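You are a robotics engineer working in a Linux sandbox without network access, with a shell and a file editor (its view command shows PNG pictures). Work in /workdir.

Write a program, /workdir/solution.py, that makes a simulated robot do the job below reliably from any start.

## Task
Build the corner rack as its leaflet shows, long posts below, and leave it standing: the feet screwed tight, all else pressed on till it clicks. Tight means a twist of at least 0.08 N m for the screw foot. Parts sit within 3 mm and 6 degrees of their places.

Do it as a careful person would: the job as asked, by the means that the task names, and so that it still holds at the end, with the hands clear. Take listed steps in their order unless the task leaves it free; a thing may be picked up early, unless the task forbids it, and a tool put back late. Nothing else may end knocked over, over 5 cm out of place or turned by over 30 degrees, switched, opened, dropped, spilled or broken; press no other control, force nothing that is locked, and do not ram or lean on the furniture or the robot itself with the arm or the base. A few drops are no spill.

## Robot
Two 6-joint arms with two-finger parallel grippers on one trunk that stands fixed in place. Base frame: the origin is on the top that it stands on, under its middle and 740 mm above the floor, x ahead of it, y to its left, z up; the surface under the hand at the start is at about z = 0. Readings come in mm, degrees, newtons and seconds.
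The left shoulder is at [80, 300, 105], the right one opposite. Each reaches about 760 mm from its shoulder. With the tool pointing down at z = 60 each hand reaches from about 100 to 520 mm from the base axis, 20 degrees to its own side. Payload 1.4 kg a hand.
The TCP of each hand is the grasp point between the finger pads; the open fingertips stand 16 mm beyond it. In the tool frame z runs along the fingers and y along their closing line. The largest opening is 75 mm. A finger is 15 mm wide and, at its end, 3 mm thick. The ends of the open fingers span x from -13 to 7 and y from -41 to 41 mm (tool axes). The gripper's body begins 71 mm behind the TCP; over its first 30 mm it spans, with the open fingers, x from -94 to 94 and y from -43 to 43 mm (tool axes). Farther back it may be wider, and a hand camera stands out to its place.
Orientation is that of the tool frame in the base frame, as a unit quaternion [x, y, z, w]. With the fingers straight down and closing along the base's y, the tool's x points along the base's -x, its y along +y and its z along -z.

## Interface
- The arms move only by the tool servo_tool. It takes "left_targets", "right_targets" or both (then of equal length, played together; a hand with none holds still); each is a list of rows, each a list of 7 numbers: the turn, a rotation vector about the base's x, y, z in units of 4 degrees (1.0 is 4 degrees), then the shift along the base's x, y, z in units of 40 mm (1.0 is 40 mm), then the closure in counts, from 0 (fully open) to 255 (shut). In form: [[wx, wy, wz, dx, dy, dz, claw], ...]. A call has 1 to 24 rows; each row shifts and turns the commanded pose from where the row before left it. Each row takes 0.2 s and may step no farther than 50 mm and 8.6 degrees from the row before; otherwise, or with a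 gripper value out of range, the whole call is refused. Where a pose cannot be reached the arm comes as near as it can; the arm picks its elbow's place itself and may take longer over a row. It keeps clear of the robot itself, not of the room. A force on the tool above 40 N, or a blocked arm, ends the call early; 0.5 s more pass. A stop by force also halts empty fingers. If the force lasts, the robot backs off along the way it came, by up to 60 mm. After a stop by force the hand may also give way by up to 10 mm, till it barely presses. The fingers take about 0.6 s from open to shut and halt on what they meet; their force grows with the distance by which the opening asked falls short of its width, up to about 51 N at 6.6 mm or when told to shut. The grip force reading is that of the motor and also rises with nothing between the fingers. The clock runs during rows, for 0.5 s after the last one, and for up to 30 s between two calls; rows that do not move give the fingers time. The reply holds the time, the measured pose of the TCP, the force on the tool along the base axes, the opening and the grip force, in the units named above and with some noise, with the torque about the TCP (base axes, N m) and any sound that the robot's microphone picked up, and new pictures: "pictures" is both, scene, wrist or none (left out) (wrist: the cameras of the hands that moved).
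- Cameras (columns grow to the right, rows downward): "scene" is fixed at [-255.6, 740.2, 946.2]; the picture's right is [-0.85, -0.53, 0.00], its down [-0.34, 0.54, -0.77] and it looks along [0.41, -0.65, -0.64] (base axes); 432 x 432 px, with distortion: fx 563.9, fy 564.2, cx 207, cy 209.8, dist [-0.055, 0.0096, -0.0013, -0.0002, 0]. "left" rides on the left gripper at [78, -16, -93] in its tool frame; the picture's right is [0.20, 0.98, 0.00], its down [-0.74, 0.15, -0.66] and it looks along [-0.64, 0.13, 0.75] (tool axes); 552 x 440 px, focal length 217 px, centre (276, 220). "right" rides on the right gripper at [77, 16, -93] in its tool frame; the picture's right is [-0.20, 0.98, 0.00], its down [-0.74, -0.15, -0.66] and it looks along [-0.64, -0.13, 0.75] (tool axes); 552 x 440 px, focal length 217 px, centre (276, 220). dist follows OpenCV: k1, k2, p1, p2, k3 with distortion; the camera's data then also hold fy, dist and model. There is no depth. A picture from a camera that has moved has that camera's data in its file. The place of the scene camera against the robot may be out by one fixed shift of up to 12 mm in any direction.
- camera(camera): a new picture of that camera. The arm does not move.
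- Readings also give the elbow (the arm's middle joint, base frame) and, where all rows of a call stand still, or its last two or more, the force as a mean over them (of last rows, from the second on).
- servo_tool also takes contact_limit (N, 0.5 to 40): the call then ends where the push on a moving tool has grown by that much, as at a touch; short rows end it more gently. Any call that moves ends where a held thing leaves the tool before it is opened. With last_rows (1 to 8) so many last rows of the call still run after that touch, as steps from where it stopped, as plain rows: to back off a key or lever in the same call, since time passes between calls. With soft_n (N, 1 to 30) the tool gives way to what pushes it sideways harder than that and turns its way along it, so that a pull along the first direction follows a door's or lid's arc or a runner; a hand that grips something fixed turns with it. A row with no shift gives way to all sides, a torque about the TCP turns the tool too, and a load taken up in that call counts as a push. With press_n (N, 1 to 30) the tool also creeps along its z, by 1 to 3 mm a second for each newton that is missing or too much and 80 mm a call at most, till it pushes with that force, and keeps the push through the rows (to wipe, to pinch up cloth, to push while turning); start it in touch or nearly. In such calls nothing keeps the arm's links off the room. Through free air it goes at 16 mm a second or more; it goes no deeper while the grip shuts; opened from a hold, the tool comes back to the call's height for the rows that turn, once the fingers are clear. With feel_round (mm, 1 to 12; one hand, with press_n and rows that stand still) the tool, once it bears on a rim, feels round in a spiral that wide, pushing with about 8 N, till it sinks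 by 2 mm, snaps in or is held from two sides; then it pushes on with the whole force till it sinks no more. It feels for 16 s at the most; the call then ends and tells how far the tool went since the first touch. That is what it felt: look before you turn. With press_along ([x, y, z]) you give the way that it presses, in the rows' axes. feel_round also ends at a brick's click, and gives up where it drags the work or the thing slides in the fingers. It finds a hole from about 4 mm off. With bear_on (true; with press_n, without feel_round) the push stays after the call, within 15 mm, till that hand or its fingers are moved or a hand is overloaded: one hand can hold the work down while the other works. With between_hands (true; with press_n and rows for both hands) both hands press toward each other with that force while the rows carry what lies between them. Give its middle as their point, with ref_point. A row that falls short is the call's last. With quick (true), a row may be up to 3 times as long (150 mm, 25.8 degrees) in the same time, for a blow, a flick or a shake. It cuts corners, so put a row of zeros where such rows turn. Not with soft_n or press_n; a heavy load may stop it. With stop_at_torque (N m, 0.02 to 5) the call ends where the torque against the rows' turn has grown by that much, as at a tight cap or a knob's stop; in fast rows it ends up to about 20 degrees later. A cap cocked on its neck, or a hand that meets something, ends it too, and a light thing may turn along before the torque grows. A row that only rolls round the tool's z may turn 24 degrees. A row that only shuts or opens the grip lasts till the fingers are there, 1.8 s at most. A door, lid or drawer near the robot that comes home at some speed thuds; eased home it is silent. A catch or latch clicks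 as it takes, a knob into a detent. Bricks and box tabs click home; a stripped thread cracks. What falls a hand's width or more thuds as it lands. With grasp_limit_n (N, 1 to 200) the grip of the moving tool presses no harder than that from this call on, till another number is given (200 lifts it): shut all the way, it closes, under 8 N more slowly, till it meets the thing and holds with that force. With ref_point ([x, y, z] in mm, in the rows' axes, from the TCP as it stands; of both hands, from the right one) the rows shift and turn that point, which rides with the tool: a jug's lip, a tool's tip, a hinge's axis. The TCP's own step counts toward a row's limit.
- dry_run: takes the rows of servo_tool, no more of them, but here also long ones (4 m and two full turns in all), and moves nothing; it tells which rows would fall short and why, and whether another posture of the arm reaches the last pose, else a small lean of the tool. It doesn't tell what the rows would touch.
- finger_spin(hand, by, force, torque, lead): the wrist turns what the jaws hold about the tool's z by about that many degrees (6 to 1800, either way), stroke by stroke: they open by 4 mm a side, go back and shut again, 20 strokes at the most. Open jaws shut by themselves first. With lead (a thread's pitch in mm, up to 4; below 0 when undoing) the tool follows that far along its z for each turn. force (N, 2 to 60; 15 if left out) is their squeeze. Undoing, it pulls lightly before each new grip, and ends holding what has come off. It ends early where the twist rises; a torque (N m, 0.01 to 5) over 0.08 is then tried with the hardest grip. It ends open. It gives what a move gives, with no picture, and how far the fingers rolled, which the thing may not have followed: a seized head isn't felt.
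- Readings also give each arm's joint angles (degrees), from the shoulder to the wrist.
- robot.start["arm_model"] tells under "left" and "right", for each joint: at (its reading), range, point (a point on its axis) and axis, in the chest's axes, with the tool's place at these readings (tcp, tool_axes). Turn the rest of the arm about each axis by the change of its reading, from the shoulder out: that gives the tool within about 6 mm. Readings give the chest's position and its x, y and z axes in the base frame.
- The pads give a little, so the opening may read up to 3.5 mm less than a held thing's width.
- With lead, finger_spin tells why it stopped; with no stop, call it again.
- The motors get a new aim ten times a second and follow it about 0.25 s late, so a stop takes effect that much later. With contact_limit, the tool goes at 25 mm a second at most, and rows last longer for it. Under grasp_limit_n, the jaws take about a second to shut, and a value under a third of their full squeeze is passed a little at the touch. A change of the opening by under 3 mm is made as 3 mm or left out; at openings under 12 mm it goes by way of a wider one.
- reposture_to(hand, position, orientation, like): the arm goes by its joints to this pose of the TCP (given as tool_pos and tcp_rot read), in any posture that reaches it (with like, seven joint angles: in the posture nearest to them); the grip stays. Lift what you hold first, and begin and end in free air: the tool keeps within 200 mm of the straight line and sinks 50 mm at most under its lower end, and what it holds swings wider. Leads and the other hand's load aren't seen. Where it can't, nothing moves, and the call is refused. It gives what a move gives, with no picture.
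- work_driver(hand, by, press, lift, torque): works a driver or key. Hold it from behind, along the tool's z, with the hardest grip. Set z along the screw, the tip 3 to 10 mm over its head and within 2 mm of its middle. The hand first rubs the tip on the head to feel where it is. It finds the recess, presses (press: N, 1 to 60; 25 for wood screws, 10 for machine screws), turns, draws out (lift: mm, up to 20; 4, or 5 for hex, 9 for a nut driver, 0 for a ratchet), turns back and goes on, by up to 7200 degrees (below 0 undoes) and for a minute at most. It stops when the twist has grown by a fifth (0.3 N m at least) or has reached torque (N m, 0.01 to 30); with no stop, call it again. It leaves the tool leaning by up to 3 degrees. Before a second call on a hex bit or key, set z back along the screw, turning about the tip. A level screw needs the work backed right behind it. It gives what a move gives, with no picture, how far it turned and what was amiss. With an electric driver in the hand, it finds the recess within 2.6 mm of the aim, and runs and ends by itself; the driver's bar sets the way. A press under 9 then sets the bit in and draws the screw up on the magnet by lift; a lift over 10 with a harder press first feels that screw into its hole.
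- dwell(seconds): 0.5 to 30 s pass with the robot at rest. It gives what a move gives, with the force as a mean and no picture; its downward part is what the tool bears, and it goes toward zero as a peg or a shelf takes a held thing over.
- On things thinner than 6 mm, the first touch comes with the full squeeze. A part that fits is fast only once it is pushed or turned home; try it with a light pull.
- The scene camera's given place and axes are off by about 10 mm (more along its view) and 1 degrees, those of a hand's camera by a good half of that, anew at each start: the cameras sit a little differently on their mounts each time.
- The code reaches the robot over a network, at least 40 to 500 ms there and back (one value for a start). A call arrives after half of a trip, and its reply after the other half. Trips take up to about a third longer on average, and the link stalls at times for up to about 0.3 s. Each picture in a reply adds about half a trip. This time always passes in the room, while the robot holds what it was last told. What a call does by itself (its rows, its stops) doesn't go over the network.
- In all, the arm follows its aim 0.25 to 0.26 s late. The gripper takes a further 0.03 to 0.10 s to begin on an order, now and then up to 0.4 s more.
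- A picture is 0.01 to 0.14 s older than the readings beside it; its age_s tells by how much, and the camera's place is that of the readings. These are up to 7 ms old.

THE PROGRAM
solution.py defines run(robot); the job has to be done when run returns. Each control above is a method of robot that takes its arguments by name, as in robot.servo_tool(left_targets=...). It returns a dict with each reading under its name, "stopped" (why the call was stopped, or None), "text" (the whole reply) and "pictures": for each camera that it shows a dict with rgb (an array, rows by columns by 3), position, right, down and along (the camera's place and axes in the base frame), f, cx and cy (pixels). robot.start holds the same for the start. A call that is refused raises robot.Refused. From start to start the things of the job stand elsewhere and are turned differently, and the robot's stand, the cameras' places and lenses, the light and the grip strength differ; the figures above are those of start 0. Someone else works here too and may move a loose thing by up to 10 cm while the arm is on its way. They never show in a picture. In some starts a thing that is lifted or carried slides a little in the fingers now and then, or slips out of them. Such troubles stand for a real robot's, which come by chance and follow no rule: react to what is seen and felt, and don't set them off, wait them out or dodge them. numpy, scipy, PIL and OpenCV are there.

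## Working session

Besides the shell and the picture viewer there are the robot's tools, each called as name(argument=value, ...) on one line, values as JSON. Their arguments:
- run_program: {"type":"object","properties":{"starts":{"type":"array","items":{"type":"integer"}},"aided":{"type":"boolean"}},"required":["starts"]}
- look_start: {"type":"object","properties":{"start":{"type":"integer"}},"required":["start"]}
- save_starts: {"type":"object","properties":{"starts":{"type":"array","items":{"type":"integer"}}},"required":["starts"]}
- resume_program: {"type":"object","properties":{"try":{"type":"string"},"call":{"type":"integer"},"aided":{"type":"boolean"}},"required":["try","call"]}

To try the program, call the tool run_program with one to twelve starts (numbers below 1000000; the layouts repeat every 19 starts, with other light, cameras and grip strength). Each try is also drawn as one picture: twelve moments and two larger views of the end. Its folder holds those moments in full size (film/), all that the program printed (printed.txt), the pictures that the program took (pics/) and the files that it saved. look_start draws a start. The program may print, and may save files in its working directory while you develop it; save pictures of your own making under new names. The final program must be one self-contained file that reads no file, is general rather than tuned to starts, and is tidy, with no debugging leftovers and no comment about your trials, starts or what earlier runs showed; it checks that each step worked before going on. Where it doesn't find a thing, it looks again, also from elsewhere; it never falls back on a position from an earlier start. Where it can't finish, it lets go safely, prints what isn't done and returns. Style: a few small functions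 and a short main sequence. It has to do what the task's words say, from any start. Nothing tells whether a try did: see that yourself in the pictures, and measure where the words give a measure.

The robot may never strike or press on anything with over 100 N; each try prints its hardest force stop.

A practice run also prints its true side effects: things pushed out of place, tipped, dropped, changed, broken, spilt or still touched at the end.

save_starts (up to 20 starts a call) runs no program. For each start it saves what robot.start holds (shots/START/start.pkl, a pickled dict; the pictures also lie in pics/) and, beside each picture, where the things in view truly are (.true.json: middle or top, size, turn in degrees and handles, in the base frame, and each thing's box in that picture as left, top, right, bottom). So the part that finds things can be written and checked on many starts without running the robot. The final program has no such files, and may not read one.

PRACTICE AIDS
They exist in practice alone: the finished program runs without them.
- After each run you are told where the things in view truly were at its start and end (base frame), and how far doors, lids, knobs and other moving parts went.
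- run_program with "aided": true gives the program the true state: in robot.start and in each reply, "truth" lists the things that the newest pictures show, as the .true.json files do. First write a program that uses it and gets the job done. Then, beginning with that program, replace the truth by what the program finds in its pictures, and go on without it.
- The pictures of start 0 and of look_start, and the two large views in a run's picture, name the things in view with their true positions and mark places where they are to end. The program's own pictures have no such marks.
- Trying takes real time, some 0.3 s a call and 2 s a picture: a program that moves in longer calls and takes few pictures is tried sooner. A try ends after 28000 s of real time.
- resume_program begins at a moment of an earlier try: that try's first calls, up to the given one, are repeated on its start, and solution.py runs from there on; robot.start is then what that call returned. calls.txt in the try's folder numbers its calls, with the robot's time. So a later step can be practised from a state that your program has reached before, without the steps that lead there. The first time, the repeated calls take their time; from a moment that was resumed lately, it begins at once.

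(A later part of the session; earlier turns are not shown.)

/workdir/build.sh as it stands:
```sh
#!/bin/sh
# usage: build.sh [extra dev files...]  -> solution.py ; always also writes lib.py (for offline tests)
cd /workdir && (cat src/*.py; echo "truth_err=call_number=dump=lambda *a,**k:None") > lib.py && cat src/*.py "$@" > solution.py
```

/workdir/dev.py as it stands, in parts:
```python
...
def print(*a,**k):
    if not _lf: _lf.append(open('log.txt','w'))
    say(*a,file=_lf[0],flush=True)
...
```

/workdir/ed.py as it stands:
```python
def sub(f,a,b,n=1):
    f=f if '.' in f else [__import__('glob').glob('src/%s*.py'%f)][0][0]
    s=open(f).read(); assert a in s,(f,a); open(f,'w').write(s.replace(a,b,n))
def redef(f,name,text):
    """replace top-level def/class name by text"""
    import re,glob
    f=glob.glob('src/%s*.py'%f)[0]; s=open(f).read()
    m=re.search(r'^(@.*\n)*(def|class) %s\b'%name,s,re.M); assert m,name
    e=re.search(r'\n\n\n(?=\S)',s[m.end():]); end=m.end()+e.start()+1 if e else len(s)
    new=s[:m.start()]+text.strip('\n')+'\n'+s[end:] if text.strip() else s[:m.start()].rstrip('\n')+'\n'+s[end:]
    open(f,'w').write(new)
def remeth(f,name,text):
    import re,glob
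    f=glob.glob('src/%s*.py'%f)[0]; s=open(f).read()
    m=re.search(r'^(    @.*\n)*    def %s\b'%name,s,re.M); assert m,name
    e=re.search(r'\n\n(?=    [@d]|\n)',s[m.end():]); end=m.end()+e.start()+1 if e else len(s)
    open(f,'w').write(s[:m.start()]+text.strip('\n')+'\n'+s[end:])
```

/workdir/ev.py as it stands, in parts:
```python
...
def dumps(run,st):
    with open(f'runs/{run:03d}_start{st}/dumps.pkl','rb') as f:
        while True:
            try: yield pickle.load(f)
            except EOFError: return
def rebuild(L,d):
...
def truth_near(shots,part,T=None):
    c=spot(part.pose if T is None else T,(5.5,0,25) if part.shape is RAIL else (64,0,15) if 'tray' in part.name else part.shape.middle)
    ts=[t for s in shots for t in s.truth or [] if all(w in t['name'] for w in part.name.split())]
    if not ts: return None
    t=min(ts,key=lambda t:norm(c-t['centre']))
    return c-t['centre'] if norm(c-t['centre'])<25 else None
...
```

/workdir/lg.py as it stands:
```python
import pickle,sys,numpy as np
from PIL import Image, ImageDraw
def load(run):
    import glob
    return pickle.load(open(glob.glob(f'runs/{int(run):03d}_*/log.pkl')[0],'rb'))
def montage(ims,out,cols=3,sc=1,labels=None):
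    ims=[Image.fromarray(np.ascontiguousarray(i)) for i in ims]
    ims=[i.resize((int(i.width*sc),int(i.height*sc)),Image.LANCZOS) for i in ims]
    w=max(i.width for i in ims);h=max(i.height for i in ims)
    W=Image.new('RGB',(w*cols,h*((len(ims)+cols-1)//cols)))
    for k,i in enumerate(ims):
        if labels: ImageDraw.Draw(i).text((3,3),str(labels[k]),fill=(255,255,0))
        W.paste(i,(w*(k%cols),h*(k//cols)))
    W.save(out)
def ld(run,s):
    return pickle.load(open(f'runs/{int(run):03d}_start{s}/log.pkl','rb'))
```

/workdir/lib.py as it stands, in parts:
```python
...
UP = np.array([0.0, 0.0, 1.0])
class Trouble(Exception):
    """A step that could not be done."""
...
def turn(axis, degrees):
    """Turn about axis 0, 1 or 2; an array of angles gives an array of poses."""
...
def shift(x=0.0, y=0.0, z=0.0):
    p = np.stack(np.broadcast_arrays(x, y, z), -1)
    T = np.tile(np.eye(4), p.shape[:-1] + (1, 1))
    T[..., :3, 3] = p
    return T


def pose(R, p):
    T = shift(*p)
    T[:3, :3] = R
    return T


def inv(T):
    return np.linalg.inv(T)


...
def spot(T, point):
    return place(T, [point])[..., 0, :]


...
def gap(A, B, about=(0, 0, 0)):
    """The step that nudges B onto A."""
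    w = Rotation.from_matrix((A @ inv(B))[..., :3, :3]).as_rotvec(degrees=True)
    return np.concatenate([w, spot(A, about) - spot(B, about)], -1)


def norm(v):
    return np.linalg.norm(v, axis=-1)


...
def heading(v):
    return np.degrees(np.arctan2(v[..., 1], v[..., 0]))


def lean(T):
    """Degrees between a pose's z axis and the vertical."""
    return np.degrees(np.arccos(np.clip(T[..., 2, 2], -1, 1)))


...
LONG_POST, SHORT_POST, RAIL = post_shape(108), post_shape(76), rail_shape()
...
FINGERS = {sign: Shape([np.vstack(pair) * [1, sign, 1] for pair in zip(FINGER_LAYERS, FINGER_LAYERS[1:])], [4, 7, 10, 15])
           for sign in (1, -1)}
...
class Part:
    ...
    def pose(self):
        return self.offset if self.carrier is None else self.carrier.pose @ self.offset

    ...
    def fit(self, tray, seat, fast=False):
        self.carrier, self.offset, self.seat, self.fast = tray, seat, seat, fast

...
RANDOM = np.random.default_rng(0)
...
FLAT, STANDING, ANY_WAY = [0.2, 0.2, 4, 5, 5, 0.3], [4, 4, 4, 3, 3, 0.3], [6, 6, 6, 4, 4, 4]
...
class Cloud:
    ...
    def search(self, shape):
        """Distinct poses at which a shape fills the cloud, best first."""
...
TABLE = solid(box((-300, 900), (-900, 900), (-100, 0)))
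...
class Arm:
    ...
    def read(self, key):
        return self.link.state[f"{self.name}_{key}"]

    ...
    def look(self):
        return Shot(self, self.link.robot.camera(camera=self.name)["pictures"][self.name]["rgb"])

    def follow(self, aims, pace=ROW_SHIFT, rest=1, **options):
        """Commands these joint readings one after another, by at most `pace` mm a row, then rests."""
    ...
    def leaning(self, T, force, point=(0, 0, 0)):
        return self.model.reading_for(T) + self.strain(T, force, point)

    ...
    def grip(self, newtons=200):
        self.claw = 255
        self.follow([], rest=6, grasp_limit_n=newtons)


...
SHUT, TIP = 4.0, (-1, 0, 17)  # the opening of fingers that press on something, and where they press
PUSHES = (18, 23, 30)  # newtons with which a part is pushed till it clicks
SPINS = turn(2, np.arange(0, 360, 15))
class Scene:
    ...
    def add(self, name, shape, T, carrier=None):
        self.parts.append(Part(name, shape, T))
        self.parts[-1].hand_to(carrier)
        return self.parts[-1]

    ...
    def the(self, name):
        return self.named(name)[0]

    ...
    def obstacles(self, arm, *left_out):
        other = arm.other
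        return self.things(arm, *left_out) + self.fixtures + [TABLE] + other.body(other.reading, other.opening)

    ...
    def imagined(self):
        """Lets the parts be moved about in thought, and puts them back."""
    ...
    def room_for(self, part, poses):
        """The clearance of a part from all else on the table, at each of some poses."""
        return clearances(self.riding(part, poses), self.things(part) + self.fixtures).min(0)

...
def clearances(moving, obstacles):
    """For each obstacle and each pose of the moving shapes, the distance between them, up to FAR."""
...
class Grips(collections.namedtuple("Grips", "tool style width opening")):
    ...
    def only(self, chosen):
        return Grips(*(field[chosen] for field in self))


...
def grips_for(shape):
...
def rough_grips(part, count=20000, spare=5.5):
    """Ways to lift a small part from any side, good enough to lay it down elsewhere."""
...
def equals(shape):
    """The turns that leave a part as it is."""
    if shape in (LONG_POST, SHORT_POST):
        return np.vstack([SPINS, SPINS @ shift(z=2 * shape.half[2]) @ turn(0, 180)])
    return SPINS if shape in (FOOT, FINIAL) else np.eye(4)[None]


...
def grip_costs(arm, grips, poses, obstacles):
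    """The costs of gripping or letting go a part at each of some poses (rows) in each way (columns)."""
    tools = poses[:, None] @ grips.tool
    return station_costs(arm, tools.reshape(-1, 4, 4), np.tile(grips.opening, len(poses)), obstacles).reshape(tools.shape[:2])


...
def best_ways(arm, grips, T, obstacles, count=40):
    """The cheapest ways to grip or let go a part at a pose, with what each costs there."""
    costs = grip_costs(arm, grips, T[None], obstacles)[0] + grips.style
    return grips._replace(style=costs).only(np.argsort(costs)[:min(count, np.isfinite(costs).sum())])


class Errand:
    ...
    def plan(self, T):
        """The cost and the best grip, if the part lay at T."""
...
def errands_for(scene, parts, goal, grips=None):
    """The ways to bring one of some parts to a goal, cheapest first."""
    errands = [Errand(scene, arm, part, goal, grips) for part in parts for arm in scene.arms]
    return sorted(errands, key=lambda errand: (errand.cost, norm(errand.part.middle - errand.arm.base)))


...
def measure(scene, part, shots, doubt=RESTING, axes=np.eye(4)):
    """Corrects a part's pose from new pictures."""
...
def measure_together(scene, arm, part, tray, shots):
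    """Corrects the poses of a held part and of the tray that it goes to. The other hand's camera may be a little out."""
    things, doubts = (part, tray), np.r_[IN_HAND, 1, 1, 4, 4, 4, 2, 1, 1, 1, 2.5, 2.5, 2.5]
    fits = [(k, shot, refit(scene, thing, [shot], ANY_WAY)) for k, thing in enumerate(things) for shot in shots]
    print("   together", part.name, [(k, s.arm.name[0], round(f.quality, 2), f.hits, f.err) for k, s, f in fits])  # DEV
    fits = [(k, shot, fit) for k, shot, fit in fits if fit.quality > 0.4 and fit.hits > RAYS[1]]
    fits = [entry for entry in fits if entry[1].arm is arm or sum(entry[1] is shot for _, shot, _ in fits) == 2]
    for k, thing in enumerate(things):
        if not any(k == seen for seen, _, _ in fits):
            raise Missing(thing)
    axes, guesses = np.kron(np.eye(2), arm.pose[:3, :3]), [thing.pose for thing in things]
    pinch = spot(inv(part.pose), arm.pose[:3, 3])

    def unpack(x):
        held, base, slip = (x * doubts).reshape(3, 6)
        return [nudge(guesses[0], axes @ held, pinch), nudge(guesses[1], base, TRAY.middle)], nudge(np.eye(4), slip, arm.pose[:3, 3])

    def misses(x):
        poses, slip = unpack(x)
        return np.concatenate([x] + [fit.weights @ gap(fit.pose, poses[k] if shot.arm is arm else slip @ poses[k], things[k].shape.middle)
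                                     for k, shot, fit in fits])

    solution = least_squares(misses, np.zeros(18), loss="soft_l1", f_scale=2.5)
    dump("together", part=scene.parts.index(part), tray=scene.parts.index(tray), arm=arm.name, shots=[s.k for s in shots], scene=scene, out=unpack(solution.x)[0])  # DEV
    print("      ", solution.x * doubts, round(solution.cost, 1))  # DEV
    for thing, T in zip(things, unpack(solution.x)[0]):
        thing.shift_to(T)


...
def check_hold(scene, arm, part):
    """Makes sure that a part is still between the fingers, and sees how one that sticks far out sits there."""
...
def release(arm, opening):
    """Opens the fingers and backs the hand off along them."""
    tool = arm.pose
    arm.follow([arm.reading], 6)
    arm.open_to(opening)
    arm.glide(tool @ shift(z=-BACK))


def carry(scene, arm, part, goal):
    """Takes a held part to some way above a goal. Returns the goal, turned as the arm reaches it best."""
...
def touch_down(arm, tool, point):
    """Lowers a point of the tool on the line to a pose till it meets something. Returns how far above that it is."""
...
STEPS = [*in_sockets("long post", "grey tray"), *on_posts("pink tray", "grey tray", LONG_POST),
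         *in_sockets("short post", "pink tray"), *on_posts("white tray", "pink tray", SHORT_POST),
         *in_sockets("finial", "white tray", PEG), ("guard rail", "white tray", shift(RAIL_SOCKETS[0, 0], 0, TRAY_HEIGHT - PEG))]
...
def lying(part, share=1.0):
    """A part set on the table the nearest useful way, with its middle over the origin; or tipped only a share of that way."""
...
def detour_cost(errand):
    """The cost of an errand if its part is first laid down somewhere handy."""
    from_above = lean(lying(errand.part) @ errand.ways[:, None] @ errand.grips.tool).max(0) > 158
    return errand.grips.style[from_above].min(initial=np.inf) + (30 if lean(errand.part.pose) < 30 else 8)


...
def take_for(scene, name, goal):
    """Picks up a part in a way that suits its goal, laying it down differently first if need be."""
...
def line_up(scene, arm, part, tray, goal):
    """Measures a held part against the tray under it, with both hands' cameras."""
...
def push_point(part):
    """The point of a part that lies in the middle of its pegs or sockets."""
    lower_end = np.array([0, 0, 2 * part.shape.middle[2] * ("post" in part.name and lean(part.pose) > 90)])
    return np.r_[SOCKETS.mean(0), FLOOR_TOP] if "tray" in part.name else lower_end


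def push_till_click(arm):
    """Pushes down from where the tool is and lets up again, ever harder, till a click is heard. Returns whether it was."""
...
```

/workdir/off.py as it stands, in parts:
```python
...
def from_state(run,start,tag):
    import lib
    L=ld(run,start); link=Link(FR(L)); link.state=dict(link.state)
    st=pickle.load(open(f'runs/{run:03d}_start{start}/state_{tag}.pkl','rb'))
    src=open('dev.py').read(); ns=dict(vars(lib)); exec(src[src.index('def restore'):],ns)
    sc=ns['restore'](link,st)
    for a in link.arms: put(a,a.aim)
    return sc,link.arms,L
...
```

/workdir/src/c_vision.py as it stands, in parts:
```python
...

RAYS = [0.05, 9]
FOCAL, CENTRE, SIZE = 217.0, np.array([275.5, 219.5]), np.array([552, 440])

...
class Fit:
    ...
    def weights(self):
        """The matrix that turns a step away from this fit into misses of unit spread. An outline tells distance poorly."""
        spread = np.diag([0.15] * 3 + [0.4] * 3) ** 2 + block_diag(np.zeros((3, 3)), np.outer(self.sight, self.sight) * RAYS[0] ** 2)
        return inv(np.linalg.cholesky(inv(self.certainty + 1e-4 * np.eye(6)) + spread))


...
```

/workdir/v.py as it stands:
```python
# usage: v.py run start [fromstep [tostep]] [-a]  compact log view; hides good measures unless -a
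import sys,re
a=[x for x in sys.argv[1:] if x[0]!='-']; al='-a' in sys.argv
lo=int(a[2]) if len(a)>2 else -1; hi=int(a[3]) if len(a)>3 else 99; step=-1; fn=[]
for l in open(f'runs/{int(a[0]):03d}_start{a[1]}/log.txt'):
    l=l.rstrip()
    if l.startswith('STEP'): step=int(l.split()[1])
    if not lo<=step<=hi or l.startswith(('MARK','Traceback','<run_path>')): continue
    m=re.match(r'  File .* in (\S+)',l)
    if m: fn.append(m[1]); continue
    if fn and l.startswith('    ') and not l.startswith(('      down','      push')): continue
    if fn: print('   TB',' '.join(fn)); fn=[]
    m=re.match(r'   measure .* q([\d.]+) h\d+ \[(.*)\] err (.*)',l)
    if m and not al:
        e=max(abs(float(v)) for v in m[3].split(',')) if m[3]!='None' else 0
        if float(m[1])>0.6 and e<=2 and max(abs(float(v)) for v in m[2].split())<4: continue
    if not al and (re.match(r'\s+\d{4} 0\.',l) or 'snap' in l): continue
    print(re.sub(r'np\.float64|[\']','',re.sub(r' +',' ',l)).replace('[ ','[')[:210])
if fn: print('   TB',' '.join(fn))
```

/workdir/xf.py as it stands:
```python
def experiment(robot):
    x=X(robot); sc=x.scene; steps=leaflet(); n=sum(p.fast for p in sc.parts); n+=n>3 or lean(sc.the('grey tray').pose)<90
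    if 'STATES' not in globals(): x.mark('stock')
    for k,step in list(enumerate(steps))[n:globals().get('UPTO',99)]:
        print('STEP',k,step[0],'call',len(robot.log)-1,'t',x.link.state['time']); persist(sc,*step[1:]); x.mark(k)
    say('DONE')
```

```bash
cd /workdir; cat src/i_feet.py src/j_flip.py; for s in 40 42 43 45 46 47 49 53 54 56; do echo -n "$s: "; python3 v.py 34 $s 0 2 -a | grep -c "together"; done | tr '\n' ' '; python3 v.py 34 46 0 0 | cut -c1-150 | head -20
```

```text
# ---------------------------------------------------------------- screwing the feet in

FOOT_GRIP, FOOT_PUSH, HOLD_DOWN = 13, 3.0, 10.0  # newtons; the light grip slips on a tight foot before its thread can strip
FREE_TURNS, MOST_TURNS, TIGHT = 2000, 3400, 0.14  # degrees; N m on top of the twist of a running foot
HOLD_POINTS = np.array([[30, 0, 0], [55, 0, 0], [55, 30, 0], [55, -30, 0], [78, 0, 0], [78, 28, 0], [78, -28, 0], [78, 55, 0], [78, -55, 0]])
TOOL_OVER_TRAY, ROLLS = 23.0, np.arange(-105, 106, 15)


def socket_tool(arm, tray, socket, height, roll):
    """The tool upright over a socket of the tray that lies upside down."""
    point = spot(tray, [*socket, -height])
    return tool_at(point, heading(point - arm.base), 0, roll)


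def plan_screwing(scene, arm, tray, T, socket):
    """Cost, rolls of a stroke and the other hand's pose for screwing a foot into the tray if it lay at T."""
    obstacles = scene.things(tray, arm) + scene.riding(tray, T) + scene.fixtures + [TABLE]
    tools = socket_tool(arm, T, socket, TOOL_OVER_TRAY, ROLLS)
    free = np.isfinite(station_costs(arm, tools, 42, obstacles))
    points = HOLD_POINTS[norm(HOLD_POINTS[:, :2] - socket) > 60]
    holds = touches(arm.other, place(T, points), [20, 30, 40, 48])
    costs = station_costs(arm.other, shift(z=6) @ holds, SHUT, obstacles)
    costs += np.abs(arm.other.strain(holds, HOLD_DOWN * UP, TIP)).max(-1) / 10
    holds, costs = holds[np.isfinite(costs)], costs[np.isfinite(costs)]
    best = np.inf, None, None
    if free.any() and len(holds):
        holder, apart = arm.other.body(arm.other.model.reading_for(holds), SHUT), np.zeros((len(ROLLS), len(holds)))
        for k in np.flatnonzero(free):
            readings = arm.model.reading_for(np.array([tools[k], shift(z=BACK) @ tools[k]]))
            apart[k] = clearances(holder, [pair for q in readings for pair in arm.body(q, 42)]).min(0)
        for first, last in itertools.combinations(range(len(ROLLS)), 2):
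            least = apart[first:last + 1].min(0)
            total = np.where(least > 10, costs + 25 / (np.abs(least) + 1) + 30 / (last - first), np.inf)
            if last - first > 3 and total.min() < best[0]:
                best = total.min(), ROLLS[first:last + 1], holds[total.argmin()]
    return best


def hover_over(scene, arm, tray, tool):
    """Brings the nearly shut fingertips over a pose on a tray. Returns that pose as the tray is seen from there."""
    tool = inv(tray.pose) @ tool
    arm.open_to(SHUT)
    travel(scene, arm, arm.model.reading_for(shift(z=RISE) @ tray.pose @ tool))
    measure(scene, tray, [arm.look()], FLAT)
    return tray.pose @ tool


def twist(arm, tools):
    """Turns the gripped foot through these poses, bearing on it. Returns the twist that the wrist feels then."""
    arm.follow(arm.leaning(tools, -FOOT_PUSH * UP), quick=True)
    return arm.read("ft_torque")[2]


def regrip(scene, arm, tray, socket, rolls, height, look):
    """Opens the fingers, turns them back through the rolls and shuts them lightly."""
    arm.claw = claw_for(42)
    arm.follow([arm.aim, arm.aim, *arm.model.reading_for(socket_tool(arm, tray.pose, socket, height, rolls))], 6, quick=True)
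    if look:
        measure(scene, tray, [arm.look()], FLAT)
    arm.claw = 255
    arm.follow([arm.model.reading_for(socket_tool(arm, tray.pose, socket, height, rolls[-1]))], rest=5, grasp_limit_n=FOOT_GRIP)


def screw_tight(scene, arm, foot, rolls):
    """Turns the gripped foot in, stroke by stroke; near the thread's end in short steps, till the twist rises twice running."""
    tray, socket, running, was_tight = foot.carrier, foot.seat[:2, 3], [0.05], False
    height, droop = arm.pose[2, 3] - tray.pose[2, 3], 0.0
    for stroke in itertools.count(1):
        tools = socket_tool(arm, tray.pose, socket, height, rolls)
        k, tight = np.clip((FREE_TURNS - foot.turned) // 15, 0, len(rolls) - 1), False
        if k:
            running.append(twist(arm, tools[1:k + 1]))
        while k + 1 < len(rolls) and not tight:
            k += 1
            tight = twist(arm, tools[k:k + 1]) > np.median(running) + TIGHT
        foot.turned += 15 * k
        print("      stroke", foot.turned, k, arm.read("ft_torque")[2], round(droop, 1), arm.pose[:3, 3] - tools[0, :3, 3]) if arm.read("ft_torque")[2] > 0.14 else 0  # DEV
        foot.offset = foot.seat @ shift(z=PEG * max(1 - foot.turned / FREE_TURNS, 0))
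        if tight and was_tight and k < 5:
            return
        if foot.turned > MOST_TURNS:
            foot.seat, foot.turned = None, 0
            raise Trouble("a foot does not come tight")
        height, was_tight = TOOL_OVER_TRAY + droop, tight
        regrip(scene, arm, tray, socket, rolls[k::-1], height, tight or stroke % 3 == 0)
        droop = np.clip(droop + 0.4 * (TOOL_OVER_TRAY + tray.pose[2, 3] - arm.pose[2, 3]), -4, 8)


def foot_grips(scene):
    """Ways to hold the tray by a foot that is screwed in."""
    tools = tool_at((0, 0, 22), 0, np.array([-12, 0, 10, 20])) @ shift(z=-10)
    tools = [foot.offset @ spin @ tool for foot in scene.named("foot") if foot.fast for spin in SPINS[::2] for tool in tools]
    return Grips.of(tools, 0, grips_for(FOOT).width[0])


def handy_spots(tray, socket):
    """Poses of the upturned tray with a socket near the right arm and the rest toward the left one, handiest first."""
    x, y, toward = grid(np.arange(220, 421, 25), np.arange(-290, -89, 25), np.arange(45, 136, 15))
    spots = shift(x, y, TRAY_HEIGHT) @ turn(2, toward + heading(SOCKETS.mean(0) - socket)) @ turn(0, 180) @ shift(*-socket)
    return spots[np.argsort(np.hypot(x - 290, y + 210) + np.abs(toward - 90))]


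def take_foot(scene, arm, tray, seat):
    """Picks up a foot by its head, from straight above; one that has fallen over is first stood on its peg."""
    upright = grips_for(FOOT).only(lean(grips_for(FOOT).tool) > 179)
    for _ in range(4):
        feet = [foot for foot in scene.loose("foot") if foot.carrier is tray] or scene.loose("foot")
        errand = min((Errand(scene, arm, foot, tray.pose @ seat, upright) for foot in feet), key=lambda e: e.cost)
        if errand.grip is not None:
            fetch(scene, arm, errand.part, errand.grip)
            return errand.part
        lay_ready(scene, [errand], [(TRAY, tray.pose)])
    raise Trouble("no foot can be taken from above")


def start_foot(scene, tray, seat, rolls, hold):
    """Fetches a foot and sets it on a socket of the tray, which the left hand holds down."""
    holder, arm = scene.arms
    foot = scene.held(arm) or take_foot(scene, arm, tray, seat)
    hold_down(scene, holder, tray, hold)
    hover = socket_tool(arm, tray.pose, seat[:2, 3], foot.offset[2, 3] + RISE - PEG, rolls[0])
    travel(scene, arm, arm.model.reading_for(hover))
    measure_together(scene, arm, foot, tray, [arm.look(), holder.look()])
    seat = seat @ turn(2, heading((inv(tray.pose @ seat) @ hover @ foot.offset)[:3, 0]))
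    touch_down(arm, tray.pose @ seat @ inv(foot.offset), foot.offset[:3, 3])
    foot.fit(tray, seat)
    foot.offset = seat @ shift(z=PEG)
    return foot


def hold_down(scene, arm, tray, tool):
    tool = hover_over(scene, arm, tray, tool)
    arm.settle(shift(z=3) @ tool, 1.5)
    arm.follow([arm.leaning(tool, -HOLD_DOWN * UP, TIP)], 8)


def next_socket(scene, tray):
    """The seat to be done next, with its plan: one whose foot is started, or else the handiest empty one."""
    seats = shift(*SOCKETS.T, PEG) @ turn(0, 180)
    seats = [foot.seat for foot in scene.named("foot") if foot.fitted and not foot.fast] or [s for s in seats if not scene.seated(tray, s)]
    return min(((seat, *plan_screwing(scene, scene.arms[1], tray, tray.pose, seat[:2, 3])) for seat in seats), key=lambda plan: plan[1])


def screw_foot(scene):
    """Screws a foot into a socket of the upturned grey tray."""
    tray, (holder, arm) = scene.the("grey tray"), scene.arms
    seat, cost, rolls, hold = next_socket(scene, tray)
    foot, socket = scene.seated(tray, seat), seat[:2, 3]
    if cost > 9 and any(part.fast for part in scene.parts):
        relocate(scene, tray, handy_spots(tray, socket), lambda T: plan_screwing(scene, arm, tray, T, socket)[0], foot_grips(scene))
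        cost, rolls, hold = plan_screwing(scene, arm, tray, tray.pose, socket)
    if hold is None:
        raise Trouble("the hands cannot get at a socket of the grey tray")
    if foot is None:
        foot = start_foot(scene, tray, seat, rolls, hold)
    else:
        hold_down(scene, holder, tray, hold)
        tool = socket_tool(arm, tray.pose, socket, TOOL_OVER_TRAY + 4, rolls[0])
        grasp(scene, arm, tray, foot.grip._replace(tool=inv(tray.pose) @ tool))
        arm.grip(FOOT_GRIP)
    screw_tight(scene, arm, foot, rolls)
    foot.fit(tray, foot.seat, fast=True)


# ---------------------------------------------------------------- turning the grey tray over

FOOT_HEIGHT = 16.0


def plan_handover(scene, tray, site):
    """A pose in the air, on edge, at which the right hand can give the tray by a foot and the left take it by its wall."""
    (left, right), count = scene.arms, 150
    obstacles = scene.things(tray) + scene.fixtures + [TABLE]
    gives, takes = best_ways(right, foot_grips(scene), tray.pose, obstacles, 60), best_ways(left, grips_for(TRAY), site, obstacles)
    x, y, z, toward, tilt, spin = RANDOM.uniform([230, -70, 150, 55, 60, 0], [380, 70, 240, 125, 110, 360], (count, 6)).T
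    poses = shift(x, y, z) @ turn(2, toward) @ turn(1, tilt) @ turn(2, spin) @ shift(*-TRAY.middle)
    poses = poses[scene.room_for(tray, poses) > FAR - 1]
    levers = (spot(poses, TRAY.middle)[:, None] - (poses[:, None] @ gives.tool)[..., :3, 3])
    unscrewing = np.abs((np.cross(levers, UP) * poses[:, None, :3, 2]).sum(-1))
    giving = grip_costs(right, gives, poses, obstacles) + gives.style + unscrewing / 15 + (levers[..., 2] > 0) * 9
    taking = grip_costs(left, takes, poses, obstacles) + takes.style
    costs = giving[:, :, None] + taking[:, None, :]
    for index in np.argsort(costs, axis=None)[:min(400, np.isfinite(costs).sum())]:
        k, give, take = np.unravel_index(index, costs.shape)
        giver = right.body(right.model.reading_for(poses[k] @ gives.tool[give]), gives.opening[give])
        taker = left.body(left.model.reading_for(poses[k] @ takes.tool[take] @ shift(z=[0, -BACK])), takes.opening[take])
        if clearances(taker, giver).min() > FAR - 1:
            print("   handover", costs.min(), costs[k, give, take], spot(poses[k], TRAY.middle), poses[k][:3, 2], unscrewing[k, give])  # DEV
            return poses[k], gives.only(give), takes.only(take)
    raise Trouble("the hands find no way to turn the grey tray over")


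def turn_over(scene, tray, site):
    """Passes the grey tray from hand to hand and stands it on its feet."""
    left, right = scene.arms
    in_air, give, take = plan_handover(scene, tray, site)
    fetch(scene, right, tray, give)
    travel(scene, right, right.model.reading_for(in_air @ give.tool))
    check_hold(scene, right, tray)
    right.settle(in_air @ inv(tray.offset), 3)
    grasp(scene, left, tray, take)
    tray.origin, tray.carrier, tray.offset = site, left, inv(take.tool)
    release(right, give.opening)
    park(scene, right)
    set_down(scene, left, tray, site)
40: 3 42: 3 43: 4 45: 3 46: 3 47: 3 49: 3 53: 3 54: 3 56: 3 STEP 0 foot call 62 t 99.9
 measure foot q0.60 h38 [0.3 -0. 0.1 0.3 -0.2 0. ] err 0,-0,-0
 gripped foot at 26.5 of 27.2 [-0.1 0.1 -0.3 0.3 -0.9 0.2]
 together foot [(0, r, 0.53, 21, 5,-2,1), (0, l, 0.71, 17, -2,2,-2), (1, r, 0.93, 267, -0,1,0), (1, l, 0.94, 393, -1,-0,-4)]
 [0.3 10.5 0. 2.4 -0.3 -0.3 -0.4 0.1 0.6 -0.6 2.7 -0.2 0. 0. 0. 0. 0. 0. ] 3.2
 down 2.0 [0.2 -0.5 -0.2 1.5 0.2 9.4] [0.9, 0.8, 3.3]
 stroke 2415 1 0.32 0.1 [-0.6 0.4 -1.4]
 stroke 2430 1 0.23 0.0 [-1.4 0.5 -0.9]
```

```bash
cd /workdir; cat > ev3.py <<'E'
from ev import *
run=34; res={}
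lib.print=lambda *a,**k:None
for f in sorted(glob.glob(f'runs/{run:03d}_start*/dumps.pkl')):
    st=int(re.search(r'start(\d+)',f)[1]); L=ld(run,st); seen=set()
    for d in dumps(run,st):
        sc,arm,part,tray,shots=rebuild(L,d)
        if part.name!='foot' or d['part'] in seen: continue
        seen.add(d['part'])
        R=arm.pose[:3,:3]
        with sc.imagined():
            lib.measure(sc,tray,shots[:1],FLAT)
            a,b=truth_near(shots,part),truth_near(shots,tray)
            if a is not None and b is not None: e=a-b; res.setdefault('own',[]).append(e@R)
for k,v in res.items():
    v=np.array(v); l=norm(v[:,:2]); print(k,len(v),'miss',np.isnan(l).sum(),'mean',np.nanmean(v,0),'rms %.2f'%np.sqrt(np.nanmean(l**2)),'worst',np.sort(l[~np.isnan(l)])[::-1][:5])
E
python3 ev3.py
```

```text
own 30 miss 0 mean [ 0.5 -0.2  1. ] rms 1.17 worst [2.2 2.1 2.  1.6 1.6]
```

```bash
cd /workdir; python3 v.py 34 56 12 12 -a | grep -v "together\|^ \[" | cut -c1-150 | head -20; echo; for s in 40 42 43 45 46 47 49 53 54 56; do python3 v.py 34 $s 4 15 -a | grep "^ down\|^ push [123]\|^==" | awk -v s=$s '/^==/{n=$2" "$3; t=$NF} /^ down/{d=$0} /^ push/{if($2>18||$3=="False")print s,n,t,d,$0}' | cut -c1-170; done | head -30
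```

```text
STEP 12 finial call 762 t 1586.6
== finial left [280.1 104.8 10.4] 6.2 tilt 72
 measure finial q0.92 h58 [0.2 0.4 -3.8 0.3 -0.6 -0. ] err -1,0,0
 gripped finial at 19.2 of 21.0 [-0. 0.3 -0.2 0.2 -0.4 0.7]
 down 5.0 [-1.7 -0.2 -0.1 0.5 -2.1 12.8] [0.4, -2.3, 3.1]
 down 2.0 [-0.8 -0. -0.1 -0.2 0.1 8.5] [1.0, -2.1, 2.2]
 down 2.0 [-1.1 -0.3 0.2 1.5 -1.9 8.7] [0.2, -2.0, 1.5]
 down -4.0 [-1.5 -0.5 0.3 1.6 -2.7 4.7] [0.5, -1.6, 3.3]
 # 836 {heard: snap}
 push 18 True [0.4 -0.3 0.1 0.7 -0.6 -1.2] [0.4, 0.5, -0.4] 19.1

40 pink tray 24  down -7.0 [0.6 -1. 0.1 1. 1.3 -0.4] [1.7, 2.7, 6.8]  push 18 False [0.1 -0.2 -0.1 -0.3 -0.4 0.8] [0.4, 0.2, 0.6] 6.3
40 pink tray 24  down -7.0 [0.6 -1. 0.1 1. 1.3 -0.4] [1.7, 2.7, 6.8]  push 23 True [-0.1 0.1 0.1 -0.7 0.5 -0.8] [6.9, 4.4, 4.3] 7.8
40 white tray 44  down -7.0 [0.4 -0.7 0. 0.4 1. -1.5] [0.1, 0.9, 3.0]  push 18 False [-0.3 -0.3 -0.2 0.4 -0.5 0.1] [-2.0, -2.0, -2.0] 9.0
40 white tray 44  down -7.0 [0.4 -0.7 0. 0.4 1. -1.5] [0.1, 0.9, 3.0]  push 23 True [-0. 0.3 0.1 -0.2 0.3 -1.1] [-1.4, -0.7, -1.5] 11.2
40 guard rail 47  down -7.0 [0.1 -0.7 -0.2 1.3 0.1 -1.5] [6.4, 2.7, 5.6]  push 18 False [0.4 -0.1 -0.2 1.9 0.6 -0.6] [0.2, -1.7, -1.2] 22.2
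40 guard rail 47  down -7.0 [0.1 -0.7 -0.2 1.3 0.1 -1.5] [6.4, 2.7, 5.6]  push 23 True [-0. -0.1 -0. 0.7 0.2 -1.7] [0.5, -0.9, -0.7] 28.1
42 pink tray 24  down -7.0 [0.6 -0.3 0.2 -0.1 0.6 -2. ] [0.6, 1.1, 3.6]  push 18 False [-0.2 -0. 0.1 -0.3 -0.2 0.5] [-0.1, 0.7, 0.1] 4.7
42 pink tray 24  down -7.0 [0.6 -0.3 0.2 -0.1 0.6 -2. ] [0.6, 1.1, 3.6]  push 23 True [-0.3 -0.1 0.1 -0.1 0.1 -0.4] [1.4, 1.7, 1.0] 6.1
42 white tray 34  down -7.0 [0.9 -0.9 -0. -0.6 0. -1.5] [1.2, 0.2, 4.4]  push 18 False [-0.2 -0.2 -0.2 -0.4 -0.1 0.4] [0.2, -0.7, 0.8] 5.8
42 white tray 34  down -7.0 [0.9 -0.9 -0. -0.6 0. -1.5] [1.2, 0.2, 4.4]  push 23 True [-0.3 0.2 -0.2 -0. -0.4 -0.9] [-1.2, -0.1, -0.7] 7.4
43 pink tray 12  down -7.0 [0.2 -0.5 0. 0.4 -0.1 -2. ] [2.9, 1.2, 3.1]  push 18 False [-0. -0. 0.2 -0. -0.2 -0.1] [-1.9, -0.2, -0.5] 5.2
43 pink tray 12  down -7.0 [0.2 -0.5 0. 0.4 -0.1 -2. ] [2.9, 1.2, 3.1]  push 23 True [-0.1 0.3 0.2 -0.2 -0.1 -1.2] [0.8, 0.2, -0.1] 6.4
43 white tray 34  down -7.0 [0.3 -1. -0.1 1.5 0.5 -2. ] [1.6, 1.7, 3.9]  push 18 False [-0.3 -0.2 0.1 -0. 0. 0.7] [1.8, 2.9, 2.9] 8.3
43 white tray 34  down -7.0 [0.3 -1. -0.1 1.5 0.5 -2. ] [1.6, 1.7, 3.9]  push 23 True [-0.3 0.3 0.1 -0.3 -0.1 -1.3] [-1.8, -1.1, -2.3] 10.5
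45 pink tray 12  down -7.0 [0.4 -0.7 -0.3 1. -0.1 -1.8] [1.7, 2.2, 4.1]  push 18 False [0.1 -0.2 0.1 -0.6 0.4 0.4] [1.7, 0.9, 1.7] 4.8
45 pink tray 12  down -7.0 [0.4 -0.7 -0.3 1. -0.1 -1.8] [1.7, 2.2, 4.1]  push 23 True [-0.1 0.2 -0. -0.3 -0.1 -1.2] [-1.5, 0.4, 0.0] 6.1
45 white tray 34  down -7.0 [0.3 -0.8 0.3 0.2 -0.7 -1.9] [-0.1, 1.1, 3.9]  push 18 False [-0. 0. 0.1 -0.5 -0.3 0.3] [-2.0, -1.9, -0.9] 8.3
45 white tray 34  down -7.0 [0.3 -0.8 0.3 0.2 -0.7 -1.9] [-0.1, 1.1, 3.9]  push 23 False [-0.2 0. 0.2 -0. -0.5 -0.1] [-2.0, 0.0, 0.7] 10.6
45 white tray 34  down -7.0 [0.3 -0.8 0.3 0.2 -0.7 -1.9] [-0.1, 1.1, 3.9]  push 30 True [-0.2 0.3 0.1 -0.8 -0.2 -0.9] [1.4, 2.1, 2.1] 13.6
46 pink tray 34  down -7.0 [-0.8 -0.4 0.1 0.6 -1.2 -1.8] [3.0, -1.2, 4.5]  push 18 False [0.2 -0. 0.1 -0.5 0. 0.3] [1.7, -0.5, 0.9] 6.1
46 pink tray 34  down -7.0 [-0.8 -0.4 0.1 0.6 -1.2 -1.8] [3.0, -1.2, 4.5]  push 23 True [0.4 0.2 0.1 -0.4 0.1 -0.9] [1.3, -1.3, 1.3] 7.7
46 white tray 34  down -7.0 [-0.7 -0.9 -0. 0.2 -0.5 -2.5] [1.8, -1.4, 3.2]  push 18 False [0.1 -0.1 0.2 -0.3 0.3 0.7] [5.1, -3.0, 5.3] 9.3
46 white tray 34  down -7.0 [-0.7 -0.9 -0. 0.2 -0.5 -2.5] [1.8, -1.4, 3.2]  push 23 True [0.3 0.2 0.1 -0.5 -0.6 -1.4] [-0.5, 0.3, -1.0] 11.9
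46 guard rail 45  down -7.0 [0.9 -0.7 0.1 1.5 1.6 -1.1] [0.8, 1.0, 3.5]  push 18 False [0.1 -0.1 0.4 -1.5 0.2 0.9] [-0.7, -0.3, -0.2] 16.3
46 guard rail 45  down -7.0 [0.9 -0.7 0.1 1.5 1.6 -1.1] [0.8, 1.0, 3.5]  push 23 True [-0.3 1.3 0.4 -5.1 -3.6 -3.7] [-0.3, -1.2, -0.5] 19.7
47 pink tray 24  down -7.0 [0.3 -0.6 -0.1 0. 0.7 -1.2] [0.9, 0.3, 3.4]  push 18 False [-0.3 -0.3 0.2 -0.3 0. -0.1] [-4.0, -4.2, -1.7] 5.0
47 pink tray 24  down -7.0 [0.3 -0.6 -0.1 0. 0.7 -1.2] [0.9, 0.3, 3.4]  push 23 True [-0.4 -0. 0.1 0.5 -0.3 -0.8] [-0.9, -0.9, -0.1] 6.0
47 white tray 34  down -7.0 [0.1 -0.3 -0.1 0.6 -0.6 -1.7] [-0.5, -1.1, 1.1]  push 18 False [0.1 0. 0. -0.9 0.6 0.1] [-2.0, -2.5, -2.9] 8.3
47 white tray 34  down -7.0 [0.1 -0.3 -0.1 0.6 -0.6 -1.7] [-0.5, -1.1, 1.1]  push 23 True [-0.2 0.1 0.1 -0.3 -0.4 -1. ] [0.8, 1.6, 2.6] 10.8
49 pink tray 34  down -7.0 [0.2 -0.4 0.3 1.5 1. -2. ] [1.9, 1.5, 4.5]  push 18 False [0. 0. -0.2 0.1 -0.4 0.4] [-0.9, 0.3, -2.1] 5.3
```

```bash
cd /workdir; python3 - <<'E'
from ed import *
sub('c','RAYS = [0.05, 9]\n','')
sub('c','np.outer(self.sight, self.sight) * RAYS[0] ** 2','np.outer(self.sight, self.sight) / 400')
sub('h_sk','fit.hits > RAYS[1]]','fit.hits > 9]')
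sub('i','''    measure_together(scene, arm, foot, tray, [arm.look(), holder.look()])
''','''    check_hold(scene, arm, foot)
    measure(scene, tray, [arm.look()], FLAT)
''')
redef('k','put_in','''def lower_in(arm, part, goal):
    """Lowers a held part into its sockets, with a nudge if it sticks. Returns whether it is in."""
    tool, point = goal @ inv(part.offset), spot(part.offset, push_point(part))
    if touch_down(arm, tool, point) > 6 and "tray" not in part.name:
        arm.follow([arm.leaning(arm.pose, -NUDGE * UP, point)], 3)
        print("      nudge", gap(arm.pose, tool, point), arm.read("ft_force"))  # DEV
    return gap(arm.pose, tool, point)[5] < 7.5


def put_in(scene, name, tray, seat):
    """Brings a part, sets it into its sockets and lets it go; any but a tray only when it has clicked."""
    arm, part = take_for(scene, name, tray.pose @ seat)
    seat = inv(tray.pose) @ carry(scene, arm, part, tray.pose @ seat)
    for scatter in (0, 0, 1, 1.5, 2, 2):
        line_up(scene, arm, part, tray, tray.pose @ seat)
        if lower_in(arm, part, shift(*RANDOM.normal(0, scatter, 2)) @ tray.pose @ seat) and ("tray" in name or push_till_click(arm)):
            part.fit(tray, seat)
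            release(arm, part.grip.opening)
            return part
    raise Trouble(f"the {name} does not go into its socket")
''')
sub('g','PUSHES = (18, 23, 30)  # newtons with which a part is pushed till it clicks','NUDGE, PUSHES = 8, (18, 23, 31)  # newtons with which a part is eased into its socket, and pushed till it clicks')
E
./build.sh dev.py xf.py; cat top.py; cat t.py; cat > ta.py <<'E'
from off import *
sc,arms,L=from_state(34,42,14)
rail=sc.the('guard rail'); tray=sc.the('white tray'); goal=tray.pose@STEPS[11][2]
print(rail.middle,lean(rail.pose),heading(rail.pose[:3,2]))
es=errands_for(sc,[rail],goal)
for e in es: print(e.arm.name,e.cost,len(e.grips.style),e.grips.style.min(initial=99),detour_cost(e))
g=rough_grips(rail)
for a in arms: print(a.name,best_ways(a,g,rail.pose,sc.obstacles(a,rail),200).style[:5])
E
python3 ta.py
```

```text
from off import *
from PIL import Image,ImageDraw
def top(sc,k=1.0,extra=()):
    im=Image.new('RGB',(int(560*k),int(560*k)),'white'); d=ImageDraw.Draw(im)
    P=lambda p:[((40-y)*k if 0 else (-y-40)*k+0,(640-x)*k) for x,y in p[:,:2]]
    def hull(c,**kw): c=c[:,:2]; d.polygon(P(c[ConvexHull(c).vertices]),**kw)
    for s,T in sc.fixtures:
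        c=place(T,s.pieces[0]); c=c[c[:,2]<30] if len(c[c[:,2]<30])>2 else c; hull(c,fill=(220,220,220))
    for p in sorted(sc.parts,key=lambda p:-p.shape.reach):
        for c in p.shape.pieces: hull(place(p.pose,c),outline='red' if p.shape in(FINIAL,RAIL) else 'black')
    for s,T in extra:
        for c in s.pieces: hull(place(T,c),outline='blue')
    return np.array(im)
if __name__=='__main__':
    import sys
    montage([top(stock(int(s))[0],0.75) for s in sys.argv[1:]],'m.png',3,labels=sys.argv[1:])
from off import *
import sys,lib
def fetch(sc,arm,part,grip): pass
def set_down(sc,arm,part,goal): part.carrier,part.offset=None,goal
def push_out(sc,part):
    old=lib.travel,lib.measure
    class Done(Exception): pass
    arm=sc.arms[1]; mv=[]
    def stop(w):
        fr=sys._getframe(1).f_locals; mv.append(fr['stroke']-7*unit(fr['stroke'])); raise Done
    for a in sc.arms: a.open_to=stop
    try: _po(sc,part)
    except Done: part.pose=shift(*mv[0])@part.pose
_po=lib.push_out
lib.fetch=fetch; lib.set_down=set_down; lib.park=lambda *a:None; lib.push_out=push_out; lib.take_stock=lambda *a:None
for st in map(int,sys.argv[1:]):
    sc,L,R=stock(st); tray=sc.the('grey tray'); print('== START',st,'rail',sc.the('guard rail').middle); t0=time.time()
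    try:
        for socket,foot in zip(SOCKETS,sc.named('foot')): foot.fit(tray,shift(*socket,12)@turn(0,180),True)
        tray.pose=handy_spots(tray,SOCKETS[0])[sc.room_for(tray,handy_spots(tray,SOCKETS[0]))>20][0]
        site=choose_site(sc); t1=time.time()
        clear_site(sc,site); plan_handover(sc,tray,site); tray.pose=site
        for name,tn,seat in STEPS:
            arm,part=take_for(sc,name,sc.the(tn).pose@seat); part.fit(sc.the(tn),seat)
        print('   OK %.0f %.0f s'%(t1-t0,time.time()-t1),flush=True)
    except Trouble as e: print('   FAIL',e,flush=True)
[492.7 -99.    5.5] 77.44419410614904 162.1779747869612
right inf 8 2.1911983817011826 inf
left inf 25 1.8689286765461888 10.262259342401837
left [2. 2. 2. 2. 2.]
right [1.1 1.1 1.2 1.2 1.2]
```

```bash
cd /workdir; cat >> ta.py <<'E'
part=rail; count=2500
x, y, yaw = RANDOM.uniform([130, -520, 0], [540, 260, 360], (count, 3)).T
spots = shift(x, y) @ turn(2, yaw)
e=min(es,key=detour_cost)
reach = np.abs(norm(spots[:, :3, 3] - e.arm.base) - 290)
spots = spots[np.argsort(reach + norm(spots[:, :3, 3] - part.middle) / 3)]@lying(part)
ok=sc.room_for(part,spots)>20; print(ok.sum()); spots=spots[ok]
t=time.time(); c=np.array([e.plan(T)[0] for T in spots]); print(time.time()-t,np.isfinite(c).sum(),np.flatnonzero(np.isfinite(c))[:30])
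good=spots[np.isfinite(c)]
for T,cc in list(zip(good,c[np.isfinite(c)]))[:12]: print(spot(T,RAIL.middle),round(heading(T[:3,2])),round(cc,1))
g=g.only(lean(spots[0] @ g.tool) > 130)
for a in arms:
    ob=sc.obstacles(a,rail); w=best_ways(a,g,rail.pose,ob,200)
    print(a.name,len(w.style),np.isfinite(grip_costs(a,w,good,ob)).any(1).sum(), np.sort(heading((rail.pose@w.tool)[:,:3,0]).round())[::20])
    w=best_ways(a,g,rail.pose,ob,20000); print(len(w.style)); w=w.only(RANDOM.integers(len(w.style),size=100))
    print(a.name,len(w.style),np.isfinite(grip_costs(a,w,good,ob)).any(1).sum())
print(lean(lying(part)@e.grips.tool),e.grips.style)
E
python3 ta.py
```

```text
[492.7 -99.    5.5] 77.44419410614904 162.1779747869612
right inf 8 2.1911983817011826 inf
left inf 25 1.8689286765461888 10.262259342401837
left [2. 2. 2. 2. 2.]
right [1.1 1.1 1.2 1.2 1.2]
544
5.583326101303101 0 []
left 200 0 [-160. -158. -157. -156. -155. -154. -153. -152. -149. -120.]
816
left 100 0
right 200 0 [-126. -112. -104. -100.  -93.  -56.  -54.  -53.  -52.  -50.]
1245
right 100 0
[158.5 147.8 149.1 141.6 137.2 132.6 122.2 111.2 160.9 147.9 136.6 140.5 131.5 130.1 123.5 113.9 151.2 137.1 125.5 142.7 131.3 121.3 122.4 114.3 105.6] [3.  3.3 2.5 2.8 2.3 2.7 2.6 2.4 2.3 2.3 3.  2.  2.6 1.9 2.3 2.3 2.5 3.  3.7 2.2 2.7 3.2 2.4 2.9 2.8]
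```

```bash
cd /workdir; cat > ta.py <<'E'
from off import *
sc,arms,L=from_state(34,42,14)
rail=sc.the('guard rail')
for part in (rail,sc.the('finial')):
    g=grips_for(part.shape); ways=equals(part.shape)
    tools=lying(part)@ways[:,None]@g.tool
    c=clearances([(FINGERS[s],tools@shift(y=s*g.opening/2)) for s in (1,-1)],[TABLE])[0]
    le=lean(tools)
    print(part.name,np.sort(le[c>0.2]).round()[::-1][:60])
    print(' blocked',np.sort(le[c<=0.2]).round()[::-1][:30])
    if part is rail:
        print(np.c_[le[0],c[0],(g.tool[:,:3,2]),g.tool[:,:3,0]][le[0]>150].round(2))
E
python3 ta.py
```

```text
guard rail [175. 175. 175. 175. 168. 168. 168. 168. 168. 168. 168. 168. 161. 161.]
 blocked [177. 177. 168. 168. 165. 165. 165. 165. 164. 164. 164. 164. 162. 162. 162. 162. 161. 161. 161. 161. 158. 158. 158. 158. 158. 158. 157. 157. 157. 157.]
[[158.5  -1.4   1.   -0.2  -0.   -0.2  -1.   -0. ]
 [161.8  -0.2   1.    0.1  -0.    0.1  -1.   -0. ]
 [154.8  -1.5   0.9   0.3  -0.    0.3  -0.9  -0. ]
 [158.5  -1.5   1.   -0.2  -0.    0.2   1.    0. ]
 [168.1   1.    0.9  -0.2  -0.3  -0.2  -1.   -0. ]
 [175.1   2.2   1.    0.1  -0.2   0.   -1.   -0.1]
 [161.1   0.8   0.9   0.3  -0.2   0.3  -0.9  -0.1]
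 [175.1   2.    1.    0.1  -0.2  -0.    1.    0.1]
 [168.1   1.3   0.9  -0.2  -0.3   0.2   1.    0. ]
 [153.4   0.1   0.9  -0.5  -0.2   0.5   0.9  -0.1]
 [151.2  -2.3   0.8  -0.4  -0.5  -0.4  -0.9   0.1]
 [163.8  -0.7   0.8  -0.2  -0.5  -0.2  -1.   -0. ]
 [168.1   0.5   0.9   0.1  -0.5   0.   -1.   -0.1]
 [158.5  -0.8   0.8   0.3  -0.4   0.2  -0.9  -0.2]
 [168.1   0.7   0.9   0.1  -0.5  -0.    1.    0.1]
 [163.8   0.1   0.8  -0.2  -0.5   0.2   1.    0. ]
 [151.2  -1.1   0.8  -0.4  -0.5   0.4   0.9  -0.1]
 [151.2  -3.2   0.7  -0.1  -0.7  -0.2  -1.   -0. ]
 [153.8  -1.9   0.7   0.1  -0.7  -0.   -1.   -0.2]
 [153.8  -1.6   0.7   0.1  -0.7   0.    1.    0.2]
 [151.2  -2.2   0.7  -0.1  -0.7   0.2   1.    0. ]
 [156.7  -4.4   1.   -0.3  -0.   -0.3  -1.   -0. ]
 [162.   -2.5   1.    0.   -0.    0.   -1.   -0. ]
 [156.7  -3.9   1.    0.3  -0.    0.3  -1.   -0. ]
 [156.7  -4.9   1.    0.3  -0.   -0.3   1.    0. ]
 [162.   -3.    1.   -0.   -0.    0.    1.    0. ]
 [156.7  -4.4   1.   -0.3  -0.    0.3   1.    0. ]
 [164.7  -2.    0.9  -0.3  -0.2  -0.2  -1.    0.1]
 [177.   -0.1   1.    0.   -0.3   0.   -1.   -0. ]
 [164.7  -1.5   0.9   0.3  -0.2   0.2  -1.   -0.1]
 [164.7  -2.1   0.9   0.3  -0.2  -0.2   1.    0.1]
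 [177.   -0.1   1.   -0.   -0.3   0.    1.    0. ]
 [164.7  -1.6   0.9  -0.3  -0.2   0.2   1.   -0.1]
 [160.9  -3.8   0.8  -0.3  -0.5  -0.2  -1.    0.1]
 [168.   -1.9   0.9   0.   -0.5   0.   -1.   -0. ]
 [160.9  -3.3   0.8   0.3  -0.5   0.2  -1.   -0.1]
 [160.9  -3.5   0.8   0.3  -0.5  -0.2   1.    0.1]
 [168.   -1.6   0.9  -0.   -0.5   0.    1.    0. ]
 [160.9  -3.    0.8  -0.3  -0.5   0.2   1.   -0.1]
 [153.   -4.5   0.7   0.   -0.7   0.   -1.   -0. ]
 [153.   -4.2   0.7  -0.   -0.7   0.    1.    0. ]
 [158.5  -1.    1.    0.2  -0.    0.2  -1.   -0. ]
 [158.5  -1.9   1.    0.2  -0.   -0.2   1.    0. ]
 [161.8  -0.6   1.   -0.1  -0.    0.1   1.    0. ]
 [154.8  -2.    0.9  -0.3  -0.    0.3   0.9   0. ]
 [175.1   2.    1.   -0.1  -0.2  -0.   -1.    0.1]
 [168.1   1.4   0.9   0.2  -0.3   0.2  -1.   -0. ]
 [153.4   0.2   0.9   0.5  -0.2   0.5  -0.9  -0.1]
 [168.1   0.9   0.9   0.2  -0.3  -0.2   1.    0. ]
 [175.1   2.1   1.   -0.1  -0.2   0.    1.   -0.1]
 [161.1   0.7   0.9  -0.3  -0.2   0.3   0.9  -0.1]
 [168.1   0.4   0.9  -0.1  -0.5  -0.   -1.    0.1]
 [163.8  -0.2   0.8   0.2  -0.5   0.2  -1.   -0. ]
 [151.2  -1.4   0.8   0.4  -0.5   0.4  -0.9  -0.1]
 [151.2  -2.    0.8   0.4  -0.5  -0.4   0.9   0.1]
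 [163.8  -0.3   0.8   0.2  -0.5  -0.2   1.    0. ]
 [168.1   0.8   0.9  -0.1  -0.5   0.    1.   -0.1]
 [158.5  -0.5   0.8  -0.3  -0.4   0.2   0.9  -0.2]
 [153.8  -2.    0.7  -0.1  -0.7   0.   -1.    0.2]
 [151.2  -2.8   0.7   0.1  -0.7   0.2  -1.   -0. ]
 [151.2  -2.8   0.7   0.1  -0.7  -0.2   1.    0. ]
 [153.8  -1.3   0.7  -0.1  -0.7  -0.    1.   -0.2]]
finial [174. 174. 171. 171. 168. 168. 168. 168. 167. 167. 167. 167. 161. 159. 149. 115. 102. 102.]
 blocked [160. 159. 159. 158. 157. 157. 157. 157. 156. 156. 154. 154. 154. 154. 153. 153. 153. 151. 150. 149. 149. 147. 145. 144. 144. 144. 143. 143. 143. 143.]
```

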